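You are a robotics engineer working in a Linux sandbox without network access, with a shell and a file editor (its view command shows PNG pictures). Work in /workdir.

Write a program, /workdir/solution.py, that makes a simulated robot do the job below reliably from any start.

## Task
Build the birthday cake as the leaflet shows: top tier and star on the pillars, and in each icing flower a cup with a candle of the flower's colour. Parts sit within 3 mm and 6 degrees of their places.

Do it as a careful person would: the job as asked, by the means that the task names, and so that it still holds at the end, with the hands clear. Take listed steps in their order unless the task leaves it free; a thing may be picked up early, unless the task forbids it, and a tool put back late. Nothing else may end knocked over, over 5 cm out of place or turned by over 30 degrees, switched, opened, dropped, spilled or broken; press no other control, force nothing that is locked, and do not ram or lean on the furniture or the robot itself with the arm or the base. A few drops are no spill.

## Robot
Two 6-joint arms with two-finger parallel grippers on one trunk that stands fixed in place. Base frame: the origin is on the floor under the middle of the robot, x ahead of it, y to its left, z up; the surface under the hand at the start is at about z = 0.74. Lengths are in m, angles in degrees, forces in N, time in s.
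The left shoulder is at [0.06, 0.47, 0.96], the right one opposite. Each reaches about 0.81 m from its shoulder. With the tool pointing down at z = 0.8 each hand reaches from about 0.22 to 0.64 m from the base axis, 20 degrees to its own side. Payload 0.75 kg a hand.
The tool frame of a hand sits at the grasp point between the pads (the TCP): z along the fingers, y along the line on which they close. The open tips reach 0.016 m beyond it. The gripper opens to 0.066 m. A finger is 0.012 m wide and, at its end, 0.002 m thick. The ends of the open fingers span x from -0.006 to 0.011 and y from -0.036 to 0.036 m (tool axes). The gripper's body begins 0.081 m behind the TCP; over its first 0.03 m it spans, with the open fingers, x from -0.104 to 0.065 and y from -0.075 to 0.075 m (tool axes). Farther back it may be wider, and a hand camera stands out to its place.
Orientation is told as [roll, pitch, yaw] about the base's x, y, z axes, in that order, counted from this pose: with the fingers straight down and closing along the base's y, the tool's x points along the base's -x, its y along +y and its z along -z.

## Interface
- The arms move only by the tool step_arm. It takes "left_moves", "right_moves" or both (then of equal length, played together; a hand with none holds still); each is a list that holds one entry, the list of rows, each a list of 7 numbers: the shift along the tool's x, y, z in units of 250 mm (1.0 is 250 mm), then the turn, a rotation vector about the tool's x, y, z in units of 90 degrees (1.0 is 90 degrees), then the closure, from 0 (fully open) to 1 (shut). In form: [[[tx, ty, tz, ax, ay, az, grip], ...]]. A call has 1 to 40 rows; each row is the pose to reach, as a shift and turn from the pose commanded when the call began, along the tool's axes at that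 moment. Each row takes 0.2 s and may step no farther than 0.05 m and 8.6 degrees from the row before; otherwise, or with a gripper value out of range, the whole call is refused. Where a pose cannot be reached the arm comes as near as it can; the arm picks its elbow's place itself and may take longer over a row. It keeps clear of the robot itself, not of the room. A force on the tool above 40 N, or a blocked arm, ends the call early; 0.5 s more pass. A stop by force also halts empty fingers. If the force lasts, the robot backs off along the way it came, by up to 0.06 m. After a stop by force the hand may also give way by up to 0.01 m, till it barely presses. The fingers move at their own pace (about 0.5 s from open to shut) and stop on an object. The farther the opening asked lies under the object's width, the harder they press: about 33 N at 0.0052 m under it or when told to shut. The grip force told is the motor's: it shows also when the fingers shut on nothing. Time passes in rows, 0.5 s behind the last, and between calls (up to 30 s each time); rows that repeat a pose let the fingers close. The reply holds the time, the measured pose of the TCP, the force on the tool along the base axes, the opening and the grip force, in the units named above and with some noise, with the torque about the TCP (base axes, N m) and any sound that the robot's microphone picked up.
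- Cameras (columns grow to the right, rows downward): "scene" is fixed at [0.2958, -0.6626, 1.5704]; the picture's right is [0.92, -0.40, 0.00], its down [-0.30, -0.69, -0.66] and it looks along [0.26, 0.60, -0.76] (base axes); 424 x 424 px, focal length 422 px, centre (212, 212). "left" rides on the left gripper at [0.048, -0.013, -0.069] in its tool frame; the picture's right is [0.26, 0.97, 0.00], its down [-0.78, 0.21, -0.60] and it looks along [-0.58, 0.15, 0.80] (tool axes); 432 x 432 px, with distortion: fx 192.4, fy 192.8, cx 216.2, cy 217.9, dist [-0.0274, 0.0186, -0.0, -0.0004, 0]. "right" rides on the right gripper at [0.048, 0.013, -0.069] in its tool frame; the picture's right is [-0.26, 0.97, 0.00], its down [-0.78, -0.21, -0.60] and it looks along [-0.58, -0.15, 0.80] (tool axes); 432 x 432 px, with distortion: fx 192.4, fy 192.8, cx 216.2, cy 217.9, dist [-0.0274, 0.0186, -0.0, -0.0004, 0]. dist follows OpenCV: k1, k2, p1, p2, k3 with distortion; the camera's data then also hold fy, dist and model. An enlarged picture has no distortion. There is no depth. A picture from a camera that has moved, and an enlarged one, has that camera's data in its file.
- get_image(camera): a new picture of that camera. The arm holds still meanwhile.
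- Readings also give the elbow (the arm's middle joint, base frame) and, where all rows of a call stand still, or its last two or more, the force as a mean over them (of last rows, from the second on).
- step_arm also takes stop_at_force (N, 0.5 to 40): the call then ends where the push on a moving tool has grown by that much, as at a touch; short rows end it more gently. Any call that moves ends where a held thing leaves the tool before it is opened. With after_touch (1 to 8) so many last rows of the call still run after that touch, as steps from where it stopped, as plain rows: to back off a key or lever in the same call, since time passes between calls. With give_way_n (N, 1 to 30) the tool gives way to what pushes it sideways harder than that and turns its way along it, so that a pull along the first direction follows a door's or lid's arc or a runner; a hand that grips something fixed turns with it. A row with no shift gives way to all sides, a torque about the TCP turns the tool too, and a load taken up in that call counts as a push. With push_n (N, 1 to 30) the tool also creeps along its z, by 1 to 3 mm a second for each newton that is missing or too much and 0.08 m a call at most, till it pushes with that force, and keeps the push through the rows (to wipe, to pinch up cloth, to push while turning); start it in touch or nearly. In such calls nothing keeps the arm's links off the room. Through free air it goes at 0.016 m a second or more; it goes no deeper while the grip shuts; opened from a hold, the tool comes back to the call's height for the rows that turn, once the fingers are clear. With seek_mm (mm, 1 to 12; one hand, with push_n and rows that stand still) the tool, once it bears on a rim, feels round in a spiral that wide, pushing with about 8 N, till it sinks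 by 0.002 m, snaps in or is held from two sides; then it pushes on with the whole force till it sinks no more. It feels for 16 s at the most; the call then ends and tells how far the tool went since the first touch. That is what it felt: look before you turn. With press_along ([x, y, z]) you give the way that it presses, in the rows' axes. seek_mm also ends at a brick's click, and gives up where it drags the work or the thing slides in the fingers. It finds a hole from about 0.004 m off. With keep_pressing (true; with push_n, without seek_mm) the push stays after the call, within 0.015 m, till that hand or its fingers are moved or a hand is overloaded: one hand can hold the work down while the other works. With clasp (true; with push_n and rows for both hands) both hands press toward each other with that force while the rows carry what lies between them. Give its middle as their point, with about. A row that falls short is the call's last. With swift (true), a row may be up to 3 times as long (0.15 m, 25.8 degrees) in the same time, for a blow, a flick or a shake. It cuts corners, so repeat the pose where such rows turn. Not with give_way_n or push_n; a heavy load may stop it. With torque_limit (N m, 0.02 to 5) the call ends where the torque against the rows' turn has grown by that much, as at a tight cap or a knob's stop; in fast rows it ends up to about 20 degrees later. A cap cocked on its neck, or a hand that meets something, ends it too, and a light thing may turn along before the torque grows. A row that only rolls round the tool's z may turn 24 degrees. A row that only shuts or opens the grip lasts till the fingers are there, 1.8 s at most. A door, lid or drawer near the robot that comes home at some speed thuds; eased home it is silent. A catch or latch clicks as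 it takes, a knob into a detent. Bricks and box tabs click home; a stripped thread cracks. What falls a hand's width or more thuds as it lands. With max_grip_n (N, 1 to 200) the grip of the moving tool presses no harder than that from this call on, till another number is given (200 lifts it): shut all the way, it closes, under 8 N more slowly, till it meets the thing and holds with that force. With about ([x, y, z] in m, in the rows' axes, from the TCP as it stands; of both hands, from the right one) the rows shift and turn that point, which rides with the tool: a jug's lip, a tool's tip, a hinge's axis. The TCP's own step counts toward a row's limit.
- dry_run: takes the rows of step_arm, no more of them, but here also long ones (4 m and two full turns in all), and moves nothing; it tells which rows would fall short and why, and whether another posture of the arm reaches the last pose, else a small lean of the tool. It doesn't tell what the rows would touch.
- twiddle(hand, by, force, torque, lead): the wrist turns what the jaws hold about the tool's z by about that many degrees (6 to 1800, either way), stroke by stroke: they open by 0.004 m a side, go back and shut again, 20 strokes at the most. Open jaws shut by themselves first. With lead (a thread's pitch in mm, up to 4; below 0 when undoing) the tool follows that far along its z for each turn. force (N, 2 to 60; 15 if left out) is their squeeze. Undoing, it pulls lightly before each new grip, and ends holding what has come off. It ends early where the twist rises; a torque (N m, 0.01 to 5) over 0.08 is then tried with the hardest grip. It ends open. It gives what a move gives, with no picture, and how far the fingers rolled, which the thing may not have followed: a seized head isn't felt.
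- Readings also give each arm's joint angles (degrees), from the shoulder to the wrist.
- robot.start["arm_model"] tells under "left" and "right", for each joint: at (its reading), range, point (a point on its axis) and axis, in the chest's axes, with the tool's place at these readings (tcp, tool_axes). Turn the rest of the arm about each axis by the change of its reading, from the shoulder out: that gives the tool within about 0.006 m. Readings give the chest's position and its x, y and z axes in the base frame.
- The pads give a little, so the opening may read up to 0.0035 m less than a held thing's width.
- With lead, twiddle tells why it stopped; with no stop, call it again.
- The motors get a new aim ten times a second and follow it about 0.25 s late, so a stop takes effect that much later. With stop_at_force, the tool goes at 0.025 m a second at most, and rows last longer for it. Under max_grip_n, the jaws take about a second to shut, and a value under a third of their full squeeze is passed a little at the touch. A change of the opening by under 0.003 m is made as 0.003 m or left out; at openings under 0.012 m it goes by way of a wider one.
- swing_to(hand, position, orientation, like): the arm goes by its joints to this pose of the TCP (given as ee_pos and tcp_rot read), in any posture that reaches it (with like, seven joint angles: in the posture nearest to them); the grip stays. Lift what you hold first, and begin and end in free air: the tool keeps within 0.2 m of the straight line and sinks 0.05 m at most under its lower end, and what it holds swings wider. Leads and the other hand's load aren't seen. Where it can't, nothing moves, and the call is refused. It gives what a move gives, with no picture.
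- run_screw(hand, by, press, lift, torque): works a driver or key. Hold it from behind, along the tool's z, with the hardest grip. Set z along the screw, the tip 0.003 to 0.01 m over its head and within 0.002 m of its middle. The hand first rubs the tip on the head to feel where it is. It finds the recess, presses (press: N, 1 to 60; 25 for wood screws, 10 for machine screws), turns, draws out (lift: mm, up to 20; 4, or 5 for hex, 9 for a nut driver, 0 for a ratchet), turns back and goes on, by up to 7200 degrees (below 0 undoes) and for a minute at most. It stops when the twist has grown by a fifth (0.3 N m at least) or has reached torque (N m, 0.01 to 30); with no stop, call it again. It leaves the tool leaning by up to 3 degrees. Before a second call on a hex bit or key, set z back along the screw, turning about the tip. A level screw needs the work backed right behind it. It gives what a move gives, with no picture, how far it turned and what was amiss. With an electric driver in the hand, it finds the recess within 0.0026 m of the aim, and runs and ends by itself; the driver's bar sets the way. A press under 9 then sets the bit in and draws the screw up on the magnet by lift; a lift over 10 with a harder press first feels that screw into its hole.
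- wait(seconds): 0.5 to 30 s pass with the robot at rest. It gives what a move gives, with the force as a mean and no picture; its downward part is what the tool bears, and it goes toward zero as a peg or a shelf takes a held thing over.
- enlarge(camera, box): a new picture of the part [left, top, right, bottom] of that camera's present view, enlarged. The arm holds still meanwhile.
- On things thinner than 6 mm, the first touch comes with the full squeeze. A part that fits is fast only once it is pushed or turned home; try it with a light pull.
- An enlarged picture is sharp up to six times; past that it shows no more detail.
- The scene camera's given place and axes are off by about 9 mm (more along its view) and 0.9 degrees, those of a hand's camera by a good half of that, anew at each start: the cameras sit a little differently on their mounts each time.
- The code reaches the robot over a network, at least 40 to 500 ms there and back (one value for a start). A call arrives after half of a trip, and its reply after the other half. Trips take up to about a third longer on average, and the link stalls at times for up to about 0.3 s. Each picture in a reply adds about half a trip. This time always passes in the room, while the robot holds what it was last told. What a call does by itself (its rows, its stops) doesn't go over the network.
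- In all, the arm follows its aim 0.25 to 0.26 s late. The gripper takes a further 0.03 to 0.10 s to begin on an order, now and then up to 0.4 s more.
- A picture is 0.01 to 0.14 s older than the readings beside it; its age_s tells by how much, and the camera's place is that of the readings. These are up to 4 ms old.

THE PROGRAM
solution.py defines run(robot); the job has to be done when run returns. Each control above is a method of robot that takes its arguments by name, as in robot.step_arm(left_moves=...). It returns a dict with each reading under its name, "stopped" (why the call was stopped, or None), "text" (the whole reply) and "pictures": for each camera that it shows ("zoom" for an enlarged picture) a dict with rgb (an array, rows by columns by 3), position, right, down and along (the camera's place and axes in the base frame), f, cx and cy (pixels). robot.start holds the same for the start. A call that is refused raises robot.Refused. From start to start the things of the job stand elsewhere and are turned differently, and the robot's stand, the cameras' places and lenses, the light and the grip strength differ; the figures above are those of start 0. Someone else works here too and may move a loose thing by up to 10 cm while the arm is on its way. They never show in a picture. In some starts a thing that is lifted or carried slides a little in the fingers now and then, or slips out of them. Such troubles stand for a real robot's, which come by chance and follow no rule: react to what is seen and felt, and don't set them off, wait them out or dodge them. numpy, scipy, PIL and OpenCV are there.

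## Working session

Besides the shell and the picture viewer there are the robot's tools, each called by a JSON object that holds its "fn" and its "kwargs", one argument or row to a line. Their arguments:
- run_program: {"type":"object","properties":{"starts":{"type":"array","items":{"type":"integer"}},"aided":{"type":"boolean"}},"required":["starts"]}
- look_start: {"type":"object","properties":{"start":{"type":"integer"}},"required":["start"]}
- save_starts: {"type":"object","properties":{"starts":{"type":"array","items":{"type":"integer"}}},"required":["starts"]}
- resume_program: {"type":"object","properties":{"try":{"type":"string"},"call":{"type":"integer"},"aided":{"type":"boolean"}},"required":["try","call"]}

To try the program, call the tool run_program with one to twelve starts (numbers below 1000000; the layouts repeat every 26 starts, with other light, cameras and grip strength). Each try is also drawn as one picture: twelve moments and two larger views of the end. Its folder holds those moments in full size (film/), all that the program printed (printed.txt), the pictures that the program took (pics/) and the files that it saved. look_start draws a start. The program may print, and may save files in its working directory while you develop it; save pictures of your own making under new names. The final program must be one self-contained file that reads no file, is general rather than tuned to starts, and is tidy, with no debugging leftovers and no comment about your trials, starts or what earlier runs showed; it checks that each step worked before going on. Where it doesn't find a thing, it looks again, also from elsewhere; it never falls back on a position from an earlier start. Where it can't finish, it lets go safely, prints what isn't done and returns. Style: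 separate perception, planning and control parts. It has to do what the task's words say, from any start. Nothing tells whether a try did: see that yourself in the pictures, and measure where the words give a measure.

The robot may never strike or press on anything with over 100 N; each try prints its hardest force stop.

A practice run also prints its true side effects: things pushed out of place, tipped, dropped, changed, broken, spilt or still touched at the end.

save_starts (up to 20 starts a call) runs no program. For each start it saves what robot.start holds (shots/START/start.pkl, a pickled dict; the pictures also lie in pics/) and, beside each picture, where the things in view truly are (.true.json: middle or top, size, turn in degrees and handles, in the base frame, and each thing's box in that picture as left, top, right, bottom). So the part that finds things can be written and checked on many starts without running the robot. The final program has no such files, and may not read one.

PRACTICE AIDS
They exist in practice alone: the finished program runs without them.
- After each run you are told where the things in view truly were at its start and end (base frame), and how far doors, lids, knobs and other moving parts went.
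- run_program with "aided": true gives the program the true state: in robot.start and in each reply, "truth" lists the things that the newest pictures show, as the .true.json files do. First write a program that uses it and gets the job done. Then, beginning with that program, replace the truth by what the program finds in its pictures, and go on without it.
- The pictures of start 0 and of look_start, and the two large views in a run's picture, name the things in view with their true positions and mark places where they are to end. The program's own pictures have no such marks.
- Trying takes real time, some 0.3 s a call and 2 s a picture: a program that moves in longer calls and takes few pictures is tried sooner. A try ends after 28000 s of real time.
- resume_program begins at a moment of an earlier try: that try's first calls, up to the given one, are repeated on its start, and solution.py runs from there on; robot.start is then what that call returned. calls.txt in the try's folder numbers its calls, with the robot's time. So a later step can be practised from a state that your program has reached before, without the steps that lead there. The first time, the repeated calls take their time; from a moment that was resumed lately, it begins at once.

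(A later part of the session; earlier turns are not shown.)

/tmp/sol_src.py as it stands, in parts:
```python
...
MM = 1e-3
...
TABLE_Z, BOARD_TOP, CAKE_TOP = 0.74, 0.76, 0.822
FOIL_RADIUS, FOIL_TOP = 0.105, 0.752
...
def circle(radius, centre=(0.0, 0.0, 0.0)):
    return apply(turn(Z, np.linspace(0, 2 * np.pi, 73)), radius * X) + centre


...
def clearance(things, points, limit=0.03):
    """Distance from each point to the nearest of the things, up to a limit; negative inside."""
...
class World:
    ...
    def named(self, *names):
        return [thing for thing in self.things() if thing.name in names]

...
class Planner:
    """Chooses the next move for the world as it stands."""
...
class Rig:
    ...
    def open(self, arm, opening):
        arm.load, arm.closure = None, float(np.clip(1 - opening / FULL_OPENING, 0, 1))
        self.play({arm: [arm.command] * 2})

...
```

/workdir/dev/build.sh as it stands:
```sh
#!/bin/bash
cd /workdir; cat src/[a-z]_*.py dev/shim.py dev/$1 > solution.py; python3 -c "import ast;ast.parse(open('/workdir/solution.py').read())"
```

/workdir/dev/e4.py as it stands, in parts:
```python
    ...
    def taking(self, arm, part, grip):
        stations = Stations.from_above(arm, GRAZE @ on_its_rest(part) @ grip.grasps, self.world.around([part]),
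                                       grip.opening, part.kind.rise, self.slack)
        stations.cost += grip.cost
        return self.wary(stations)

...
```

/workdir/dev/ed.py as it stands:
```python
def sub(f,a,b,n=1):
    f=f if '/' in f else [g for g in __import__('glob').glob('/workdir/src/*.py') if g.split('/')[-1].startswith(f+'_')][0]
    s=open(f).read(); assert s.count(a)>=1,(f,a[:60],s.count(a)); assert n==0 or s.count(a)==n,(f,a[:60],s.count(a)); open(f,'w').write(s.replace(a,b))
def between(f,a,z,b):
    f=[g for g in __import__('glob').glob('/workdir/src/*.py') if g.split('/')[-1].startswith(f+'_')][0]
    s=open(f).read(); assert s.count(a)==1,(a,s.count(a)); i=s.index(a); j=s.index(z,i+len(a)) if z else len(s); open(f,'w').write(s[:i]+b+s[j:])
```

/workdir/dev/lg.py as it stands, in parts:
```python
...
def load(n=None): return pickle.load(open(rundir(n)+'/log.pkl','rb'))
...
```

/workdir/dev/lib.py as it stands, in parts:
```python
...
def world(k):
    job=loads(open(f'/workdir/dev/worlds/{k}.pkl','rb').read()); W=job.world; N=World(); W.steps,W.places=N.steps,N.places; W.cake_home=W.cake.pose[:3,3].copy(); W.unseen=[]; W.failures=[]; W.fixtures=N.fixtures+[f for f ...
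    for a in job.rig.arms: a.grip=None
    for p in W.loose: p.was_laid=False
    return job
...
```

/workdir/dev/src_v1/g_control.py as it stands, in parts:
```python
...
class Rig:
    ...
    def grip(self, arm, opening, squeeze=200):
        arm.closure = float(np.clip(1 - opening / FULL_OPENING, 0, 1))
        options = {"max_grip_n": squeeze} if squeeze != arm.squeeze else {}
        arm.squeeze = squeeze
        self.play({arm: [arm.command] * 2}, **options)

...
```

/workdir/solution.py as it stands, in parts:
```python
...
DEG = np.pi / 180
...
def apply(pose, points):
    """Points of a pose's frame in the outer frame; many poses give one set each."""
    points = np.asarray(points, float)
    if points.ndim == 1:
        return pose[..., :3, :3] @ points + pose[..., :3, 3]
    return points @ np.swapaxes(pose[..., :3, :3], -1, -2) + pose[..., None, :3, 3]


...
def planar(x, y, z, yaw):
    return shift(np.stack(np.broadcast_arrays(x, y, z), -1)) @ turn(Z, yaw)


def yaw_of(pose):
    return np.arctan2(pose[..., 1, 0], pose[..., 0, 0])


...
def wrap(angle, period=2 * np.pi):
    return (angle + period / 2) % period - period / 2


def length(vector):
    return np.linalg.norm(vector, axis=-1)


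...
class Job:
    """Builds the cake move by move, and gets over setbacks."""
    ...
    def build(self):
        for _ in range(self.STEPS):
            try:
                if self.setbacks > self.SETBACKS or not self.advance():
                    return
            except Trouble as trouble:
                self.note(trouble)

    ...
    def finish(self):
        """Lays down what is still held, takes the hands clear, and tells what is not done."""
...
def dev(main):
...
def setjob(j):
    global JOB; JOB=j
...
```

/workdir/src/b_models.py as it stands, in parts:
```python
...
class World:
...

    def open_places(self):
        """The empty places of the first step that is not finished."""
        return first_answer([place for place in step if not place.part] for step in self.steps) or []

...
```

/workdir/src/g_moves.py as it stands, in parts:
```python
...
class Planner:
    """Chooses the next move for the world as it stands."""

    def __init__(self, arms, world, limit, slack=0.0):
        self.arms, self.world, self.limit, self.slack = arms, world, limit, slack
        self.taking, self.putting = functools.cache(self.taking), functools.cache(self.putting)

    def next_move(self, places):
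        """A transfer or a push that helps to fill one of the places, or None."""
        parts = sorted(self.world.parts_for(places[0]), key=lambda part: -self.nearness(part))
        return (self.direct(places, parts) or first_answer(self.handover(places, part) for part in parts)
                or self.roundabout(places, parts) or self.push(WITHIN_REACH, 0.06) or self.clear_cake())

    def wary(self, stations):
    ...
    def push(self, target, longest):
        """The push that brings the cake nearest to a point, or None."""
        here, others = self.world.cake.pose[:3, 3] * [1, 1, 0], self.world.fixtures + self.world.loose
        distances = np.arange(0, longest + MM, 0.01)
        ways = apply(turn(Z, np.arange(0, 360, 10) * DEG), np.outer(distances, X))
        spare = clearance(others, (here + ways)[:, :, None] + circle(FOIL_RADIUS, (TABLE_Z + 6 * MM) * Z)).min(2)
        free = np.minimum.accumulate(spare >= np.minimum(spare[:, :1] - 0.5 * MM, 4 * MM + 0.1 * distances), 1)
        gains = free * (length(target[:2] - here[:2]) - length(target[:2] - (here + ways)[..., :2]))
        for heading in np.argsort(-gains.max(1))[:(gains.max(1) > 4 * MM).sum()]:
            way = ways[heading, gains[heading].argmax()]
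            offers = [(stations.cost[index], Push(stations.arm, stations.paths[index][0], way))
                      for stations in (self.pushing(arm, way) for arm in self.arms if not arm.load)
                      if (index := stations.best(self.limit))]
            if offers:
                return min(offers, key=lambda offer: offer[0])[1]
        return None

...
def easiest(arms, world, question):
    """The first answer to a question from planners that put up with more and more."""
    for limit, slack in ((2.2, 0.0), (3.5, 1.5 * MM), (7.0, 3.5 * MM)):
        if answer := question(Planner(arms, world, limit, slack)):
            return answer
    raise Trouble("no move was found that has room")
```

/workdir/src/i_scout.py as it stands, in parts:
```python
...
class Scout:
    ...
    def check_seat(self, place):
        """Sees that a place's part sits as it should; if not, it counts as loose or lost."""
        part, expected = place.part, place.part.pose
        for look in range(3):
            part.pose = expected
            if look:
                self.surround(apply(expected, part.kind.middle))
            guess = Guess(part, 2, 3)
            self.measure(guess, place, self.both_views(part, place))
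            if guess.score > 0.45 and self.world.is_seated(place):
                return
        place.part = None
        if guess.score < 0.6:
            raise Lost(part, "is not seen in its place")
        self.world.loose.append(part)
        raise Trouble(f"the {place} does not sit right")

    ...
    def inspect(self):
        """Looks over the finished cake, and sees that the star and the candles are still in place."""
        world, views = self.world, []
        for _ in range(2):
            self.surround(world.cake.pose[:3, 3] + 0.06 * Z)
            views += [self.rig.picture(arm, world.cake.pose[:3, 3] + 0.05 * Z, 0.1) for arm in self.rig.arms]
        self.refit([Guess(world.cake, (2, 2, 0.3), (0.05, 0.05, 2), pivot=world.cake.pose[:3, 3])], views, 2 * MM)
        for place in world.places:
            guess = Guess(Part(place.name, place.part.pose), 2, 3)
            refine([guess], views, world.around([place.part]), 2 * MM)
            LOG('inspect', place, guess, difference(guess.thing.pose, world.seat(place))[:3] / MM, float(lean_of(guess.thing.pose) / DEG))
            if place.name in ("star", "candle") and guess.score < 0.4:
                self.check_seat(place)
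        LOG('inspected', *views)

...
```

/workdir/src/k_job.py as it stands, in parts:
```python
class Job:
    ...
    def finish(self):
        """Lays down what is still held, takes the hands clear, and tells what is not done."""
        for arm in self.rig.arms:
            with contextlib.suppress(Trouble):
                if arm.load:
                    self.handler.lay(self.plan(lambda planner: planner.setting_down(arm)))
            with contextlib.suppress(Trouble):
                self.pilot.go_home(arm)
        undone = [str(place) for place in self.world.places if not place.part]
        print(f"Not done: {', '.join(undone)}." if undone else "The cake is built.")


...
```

```bash
cd /workdir/dev; cat > e6.py <<'EOF'
from ed import *
sub('g','''    """Chooses the next move for the world as it stands."""

    def __init__(self, arms, world, limit, slack=0.0):
        self.arms, self.world, self.limit, self.slack = arms, world, limit, slack
''','''    """Chooses the next move for the world as it stands, under a limit of cost.

    Slack is taken off the safety margins; to reach a cornered part, a leeway is too.
    """

    def __init__(self, arms, world, limit, slack=0.0, leeway=0.0):
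        self.arms, self.world, self.limit, self.slack, self.leeway = arms, world, limit, slack, leeway
''')
sub('g','''                                       grip.opening, part.kind.rise, self.slack)
        stations.cost += grip.cost''','''                                       grip.opening, part.kind.rise, self.slack + self.leeway)
        stations.cost += grip.cost''')
sub('g','''    for limit, slack in ((2.2, 0.0), (3.5, 1.5 * MM), (7.0, 3.5 * MM)):
        if answer := question(Planner(arms, world, limit, slack)):''','''    for patience in ((2.2,), (3.5, 1.5 * MM), (7.0, 3.5 * MM), (11.0, 3.5 * MM, 3 * MM)):
        if answer := question(Planner(arms, world, *patience)):''')
sub('g','''        spare = clearance(others, (here + ways)[:, :, None] + circle(FOIL_RADIUS, (TABLE_Z + 6 * MM) * Z)).min(2)
''','''        rims = (here + ways)[:, :, None] + circle(FOIL_RADIUS, (TABLE_Z + 6 * MM) * Z)
        spare = clearance(others, rims).min(2)
        if not self.slack:    # leave room for the fingers to push it away from a board again
            spare = np.minimum(spare, clearance(self.world.named("board"), rims, 0.06).min(2) - 0.03)
''')
EOF
python3 e6.py; (OMP_NUM_THREADS=1 timeout 570 python3 sim.py 2>&1 | sed 's/pil:.*cup:/cup:/; s/pla:.*can:\(.*can:.*can:\)/\1/' | cut -c1-250)
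```

```text
0 (0.54,-0.06):  cup: l0.2 l0.4 Hl(0.8>0.1) Hl(0.6>0.2) <r130,6> <r140,2> <l-120,5> <r150,6> Hl(1.0>0.5) B3(2.7) l0.4  l0.2 l0.2 can: l0.2 l2.0e can: l0.2 l1.0e <r-20,9> <r-20,5> | 26 moves 13s
1 (0.51,0.03):  cup: l0.4 l1.1 l1.2 Hl(2.2>0.1) Hl(1.1>0.5) <l-140,6> <l-150,4> <r150,2> l2.6  l0.2 l0.2 can: l0.2 Hl(0.6>0.1) can: l0.2 l0.2 <l30,9> <l10,2> | 24 moves 19s
2 (0.39,-0.10):  cup: l1.4 l2.0 Hl(0.7>0.1) Hl(0.8>0.1) Hl(0.8>0.1) Hl(1.5>0.2)  l0.2 Hl(0.6>0.1) can: l0.2 l0.7e can: l0.2 l0.3 | 19 moves 19s
3 (0.43,-0.01):  cup: l0.2 l0.6 Hl(0.6>0.1) Hl(0.6>0.1) Hl(1.7>0.9) <l-150,3> Hl(1.4>0.9)  l0.2 Hl(0.6>0.1) can: l0.2 l0.3 can: l0.2 l0.2 <r30,3> | 21 moves 21s
4 (0.58,-0.21):  cup: r0.3 r0.7 Hl(0.6>0.1) Hl(1.1>0.5) <r120,6> <r140,6> <r150,4> Hl(1.2>0.5) <r150,1> l1.3  l0.2 Hl(0.6>0.1) can: l0.2 Hl(0.6>0.1) can: l0.2 l0.2 <r-40,9> <r-50,8> | 25 moves 13s
5 (0.39,0.02):  cup: l0.7 l1.5 Hl(0.8>0.1) Hl(0.6>0.1) B0(0.4) l0.8 <l-60,4> Hl(1.7>1.0)  l0.2 l0.2 can: l0.2 Hl(0.6>0.1) can: l0.2 l0.2 <r120,4> | 22 moves 25s
6 (0.41,-0.11):  cup: l0.6 l1.6 Hl(0.6>0.1) Hl(0.7>0.1) Hl(0.8>0.1) <r90,6> B3(2.8) l1.4  l0.2 l0.2 can: l0.2 Hl(0.4>0.1) can: l0.2 r1.1 <l-90,6> | 22 moves 19s
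8 (0.52,-0.07):  cup: l0.7 l0.2 l1.4 Hl(0.6>0.1) Hl(0.7>0.2) <r130,6> <r150,5> <l-140,4> Hl(1.9>0.6)  l0.2 l0.3 can: l0.2 l0.2 can: l0.2 Hl(0.6>0.1) <r-20,9> <r-30,3> | 24 moves 13s
7 (0.57,-0.05):  cup: l0.3 l0.7 Hl(0.6>0.2) Hl(0.8>0.2) <r120,5> <r130,1> <l-110,6> <r130,6> <l-130,5> Hl(1.2>0.5) <r140,5> Hl(8.2>1.8)  l0.2 l0.2 can: l0.2 l1.1e can: l0.2 l1.2e <l-10,9> <r-10,7> | 27 moves 14s
9 (0.59,-0.04):  cup: l0.3 l1.2 Hl(0.6>0.1) <r120,3> Hl(1.9>0.8) <l-110,6> <r120,6> T2(0.8) l0.6 <l-120,6> Hl(2.2>1.5)  l0.2 Hl(0.8>0.5) can: l0.2 l0.6 can: l0.2 Hl(0.6>0.1) <r20,9> | 25 moves 14s
10 (0.38,-0.06):  cup: l0.6 l1.3 Hl(0.7>0.1) Hl(1.0>0.1) Hl(0.7>0.1) Hl(1.6>0.3)  l0.2 l0.3 can: l0.2 l0.2 can: l0.2 r0.8e | 19 moves 15s
11 (0.43,-0.11):  cup: l1.1 l1.5 l2.1 Hl(0.8>0.1) Hl(0.7>0.1) Hl(0.9>0.1)  l0.2 Hl(0.6>0.1) can: l0.2 l0.5 can: l0.2 Hl(0.6>0.1) | 19 moves 17s
12 (0.56,-0.00):  cup: Hl(1.0>0.1) Hl(1.6>0.2) Hl(1.0>0.5) Hr(1.4>0.2) <l-120,6> <r130,6> B0(0.6) l0.6 <l-140,6> <r140,5> Hl(1.9>0.9)  l0.2 Hl(0.5>0.1) can: l0.2 l0.4 can: l0.2 l0.2 <r0,9> <r10,6> | 26 moves 18s
14 (0.41,-0.14):  cup: l0.7 l1.1 Hl(0.6>0.1) Hl(0.8>0.1) Hl(0.8>0.1) Hl(0.6>0.1)  l0.2 l0.3 can: l0.2 Hl(0.5>0.1) can: l0.2 r0.5 | 19 moves 16s
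13 (0.48,-0.04):  cup: l0.2 Hl(0.6>0.1) Hl(0.6>0.1) Hl(1.4>0.2) Hr(0.7>0.2) <r150,6> <l-150,2> l3.3  l0.2 Hl(0.5>0.1) can: l0.2 l0.2 can: l0.2 l0.2 <r-20,7> | 22 moves 18s
15 (0.46,-0.07):  cup: l0.2 l0.2 r1.4 Hl(0.9>0.2) Hl(1.1>0.5) <r140,6> B0(0.4) l0.5  l0.2 l0.9e can: l0.2 l0.2 can: l0.2 Hl(0.6>0.1) <r-40,6> | 22 moves 19s
16 (0.44,-0.10):  cup: l0.2 l1.7 Hl(0.7>0.1) Hl(0.6>0.1) Hl(1.0>0.1) <r130,6> <r40,1> l2.6  l0.2 Hl(0.5>0.2) can: l0.2 l0.2 can: l0.2 l1.0e <l-60,6> | 22 moves 20s
17 (0.53,-0.10):  cup: l0.3 l0.5 r0.6 Hl(0.6>0.1) T2(0.8) l1.1 <r140,3> <r140,1> Hl(2.6>2.0)  l0.2 Hl(0.8>0.5) can: l0.2 l0.9e can: l0.2 Hl(0.6>0.1) <l-40,4> | 23 moves 14s
18 (0.45,-0.03):  cup: l0.6 l0.8 Hl(0.8>0.1) Hl(0.8>0.1) Hl(1.0>0.4) <r150,4> <l-130,1> Hl(2.4>1.1)  l0.2 l0.2 can: l0.2 Hl(0.6>0.1) can: l0.2 l0.2 <r-20,4> | 22 moves 19s
19 (0.37,-0.11):  cup: l1.3 l0.8 Hl(2.0>0.2) Hl(1.2>0.2) Hl(0.6>0.1) Hl(1.6>0.2)  l0.2 r0.9e can: l0.2 l0.2 can: l0.2 Hl(0.5>0.1) | 19 moves 19s
```

```bash
cd /workdir/dev; cat > e7.py <<'EOF'
from ed import *
sub('b','''    def open_places(self):''','''    def vacate(self, place):
        """Empties a place; a part that its part bore counts as lost."""
        for above in self.places:
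            if above.support is place and above.part:
                self.lost.append(above.part)
                self.vacate(above)
        place.part = None

    def open_places(self):''')
sub('i','''        place.part = None
        if guess.score < 0.6:''','''        self.world.vacate(place)
        if guess.score < 0.6:''')
sub('i','''and sees that the star and the candles are still in place."""''','''and sees that the upper parts are still in place."""''')
sub('i','''            if place.name in ("star", "candle") and guess.score < 0.4:''','''            if place.name not in ("pillar", "cup") and guess.score < 0.4:''')
sub('k','''        print(f"Not done: {', '.join(undone)}." if undone''','''        if not undone and not self.inspected:
            undone.append("setting the cake back and looking it over")
        print(f"Not done: {', '.join(undone)}." if undone''')
EOF
python3 e7.py; cat ../shots/0/*scene*.true.json 2>/dev/null | head -c 900; ls ../shots | head -3; ls ../shots/0; ls x*.py; cat ../runs/030_start41/printed.txt
```

```text
0
1
10
pics
start.pkl
x1.py
x10.py
x2.py
x3.py
x4.py
x5.py
x6.py
x7.py
x8.py
x9.py
# setbacks 9 undone []

calls 1184 pics 252 sim 1788 real 1494 in calls 1327
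```

```bash
cd /workdir/dev; ls ../shots/0/pics; python3 -c "
import json,glob
T=json.load(open(glob.glob('/workdir/shots/0/pics/*scene.true.json')[0]))
T=T if isinstance(T,list) else T.get('things',T)
for t in T: print(t)
" | cut -c1-330
```

```text
000_left.json
000_left.png
000_left.true.json
000_right.json
000_right.png
000_right.true.json
000_scene.json
000_scene.png
000_scene.true.json
{'name': 'iced birthday cake', 'centre': [0.54, -0.067, 0.781], 'size': [0.21, 0.21, 0.082], 'yaw': 39.0, 'tilt': 0, 'foot_top_z': [0.74, 0.822], 'box': [174, 190, 259, 274]}
{'name': 'spiked pillar', 'centre': [0.401, -0.309, 0.789], 'size': [0.02, 0.02, 0.093], 'yaw': -81.0, 'tilt': 0, 'foot_top_z': [0.743, 0.836], 'box': [193, 321, 203, 343]}
{'name': 'spiked pillar', 'centre': [0.46, -0.3, 0.789], 'size': [0.02, 0.02, 0.093], 'yaw': -81.0, 'tilt': 0, 'foot_top_z': [0.743, 0.836], 'box': [219, 306, 229, 328]}
{'name': 'spiked pillar', 'centre': [0.41, -0.364, 0.789], 'size': [0.02, 0.02, 0.093], 'yaw': -81.0, 'tilt': 0, 'foot_top_z': [0.743, 0.836], 'box': [208, 344, 218, 366]}
{'name': 'spiked pillar', 'centre': [0.469, -0.354, 0.789], 'size': [0.02, 0.02, 0.093], 'yaw': -81.0, 'tilt': 0, 'foot_top_z': [0.743, 0.836], 'box': [234, 328, 245, 350]}
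{'name': 'separator plate', 'centre': [0.579, -0.311, 0.774], 'size': [0.098, 0.098, 0.029], 'yaw': -81.0, 'tilt': 0, 'foot_top_z': [0.76, 0.789], 'box': [254, 290, 301, 333]}
{'name': 'small top tier', 'centre': [0.477, -0.431, 0.784], 'size': [0.058, 0.058, 0.048], 'yaw': -81.0, 'tilt': 0, 'foot_top_z': [0.76, 0.808], 'box': [244, 358, 278, 399]}
{'name': 'gold star topper', 'centre': [0.624, -0.405, 0.774], 'size': [0.038, 0.005, 0.062], 'yaw': -81.0, 'tilt': 0, 'foot_top_z': [0.743, 0.805], 'box': [316, 327, 330, 345]}
{'name': 'pink striped candle', 'centre': [0.58, 0.315, 0.773], 'size': [0.006, 0.006, 0.06], 'yaw': -90.0, 'tilt': 0, 'foot_top_z': [0.743, 0.803]}
{'name': 'candle cup', 'centre': [0.376, 0.154, 0.747], 'size': [0.016, 0.016, 0.03], 'yaw': 164.0, 'tilt': 88, 'foot_top_z': [0.736, 0.758]}
{'name': 'blue striped candle', 'centre': [0.645, 0.25, 0.773], 'size': [0.006, 0.006, 0.06], 'yaw': -90.0, 'tilt': 0, 'foot_top_z': [0.743, 0.803]}
{'name': 'candle cup', 'centre': [0.605, 0.09, 0.755], 'size': [0.016, 0.016, 0.03], 'yaw': 145.0, 'tilt': 180, 'foot_top_z': [0.74, 0.77], 'box': [213, 181, 219, 190]}
{'name': 'yellow striped candle', 'centre': [0.58, 0.185, 0.773], 'size': [0.006, 0.006, 0.06], 'yaw': -90.0, 'tilt': 0, 'foot_top_z': [0.743, 0.803]}
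{'name': 'candle cup', 'centre': [0.631, 0.363, 0.759], 'size': [0.016, 0.016, 0.03], 'yaw': -16.0, 'tilt': 6, 'foot_top_z': [0.743, 0.775]}
{'name': 'pink striped candle', 'centre': [0.645, 0.185, 0.773], 'size': [0.006, 0.006, 0.06], 'yaw': -90.0, 'tilt': 0, 'foot_top_z': [0.743, 0.803]}
{'name': 'candle cup', 'centre': [0.425, 0.39, 0.747], 'size': [0.016, 0.016, 0.03], 'yaw': -64.0, 'tilt': 86, 'foot_top_z': [0.736, 0.757]}
```

```bash
cd /workdir/dev; cat > x11.py <<'EOF'
def verdict(robot,job):
    if not robot.start.get('truth'): return
    first=max(i for i,l in enumerate(robot.log) if l['name']=='step_arm' and l['args'].get('left_moves',l['args'].get('right_moves'))[0][-1][6]==1.0)
    r=robot.get_image(camera='scene'); c=[t for t in r['truth'] if 'iced' in t['name']]
    if c:
        l,t,rr,b=c[0]['box']; t-=35
        for x0,x1 in ((l,(l+rr)//2),((l+rr)//2,rr)):
            for y0,y1 in ((t,(t+b)//2),((t+b)//2,b)): robot.enlarge(camera='scene',box=[max(0,x0),max(0,y0),x1,y1])
    pics=[l['reply']['truth'] for l in robot.log[first:] if l.get('reply',{}).get('pictures') and l['reply'].get('truth')][-9:]
    T=[]
    for t in [t for p in pics[::-1] for t in p]:
        if not any(o['name']==t['name'] and np.linalg.norm(np.subtract(o['centre'],t['centre']))<.006 for o in T): T.append(t)
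    c=[t for t in T if 'iced' in t['name']][0]; y=yaw_of(job.world.cake.pose); y+=wrap(c['yaw']*DEG-y,np.pi); P=planar(*c['centre'][:2],0,y)
    c0=[t for t in robot.start['truth'] if 'iced' in t['name']]
    H=dict(pillar=.8325,cup=.822,plate=.886,tier=.8995,star=.9375,candle=.855); bad=[]; worst=np.zeros(3)
    for p in job.world.places:
        g=apply(P,np.r_[p.local[:2,3],H[p.name]]); C=[t for t in T if {'cup':'cup','candle':f'{p.colour} striped'}.get(p.name,p.name) in t['name']]
        if not C: bad.append(f'{p} unseen'); continue
        t=min(C,key=lambda t:length(t['centre']-g)); d=length(t['centre']-g)/MM; tw=abs(wrap(t['yaw']-y/DEG,360/p.kind.symmetry)) if p.kind.symmetry else 0
        if d>2.8 or t['tilt']>5 or tw>5: bad.append(f"{p} {d:.1f}mm {t['tilt']}deg tw{tw:.0f}")
        else: worst=np.maximum(worst,[d,t['tilt'],tw])
    print('# VERDICT',bad or 'OK',np.round(worst,1),'cake moved',c0 and (np.round(np.subtract(c['centre'],c0[0]['centre'])[:2]/MM),round(c['yaw']-c0[0]['yaw'])))
def main(robot):
    job=Job(robot); setjob(job); job.build(); job.finish()
    print('# setbacks',job.setbacks,'undone',[str(p) for p in job.world.places if not p.part]); verdict(robot,job)
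run=dev(main)
EOF
./build.sh x11.py; python3 -m pyflakes ../solution.py 2>&1 | head -5
```

```text
python3.13: No module named pyflakes
```

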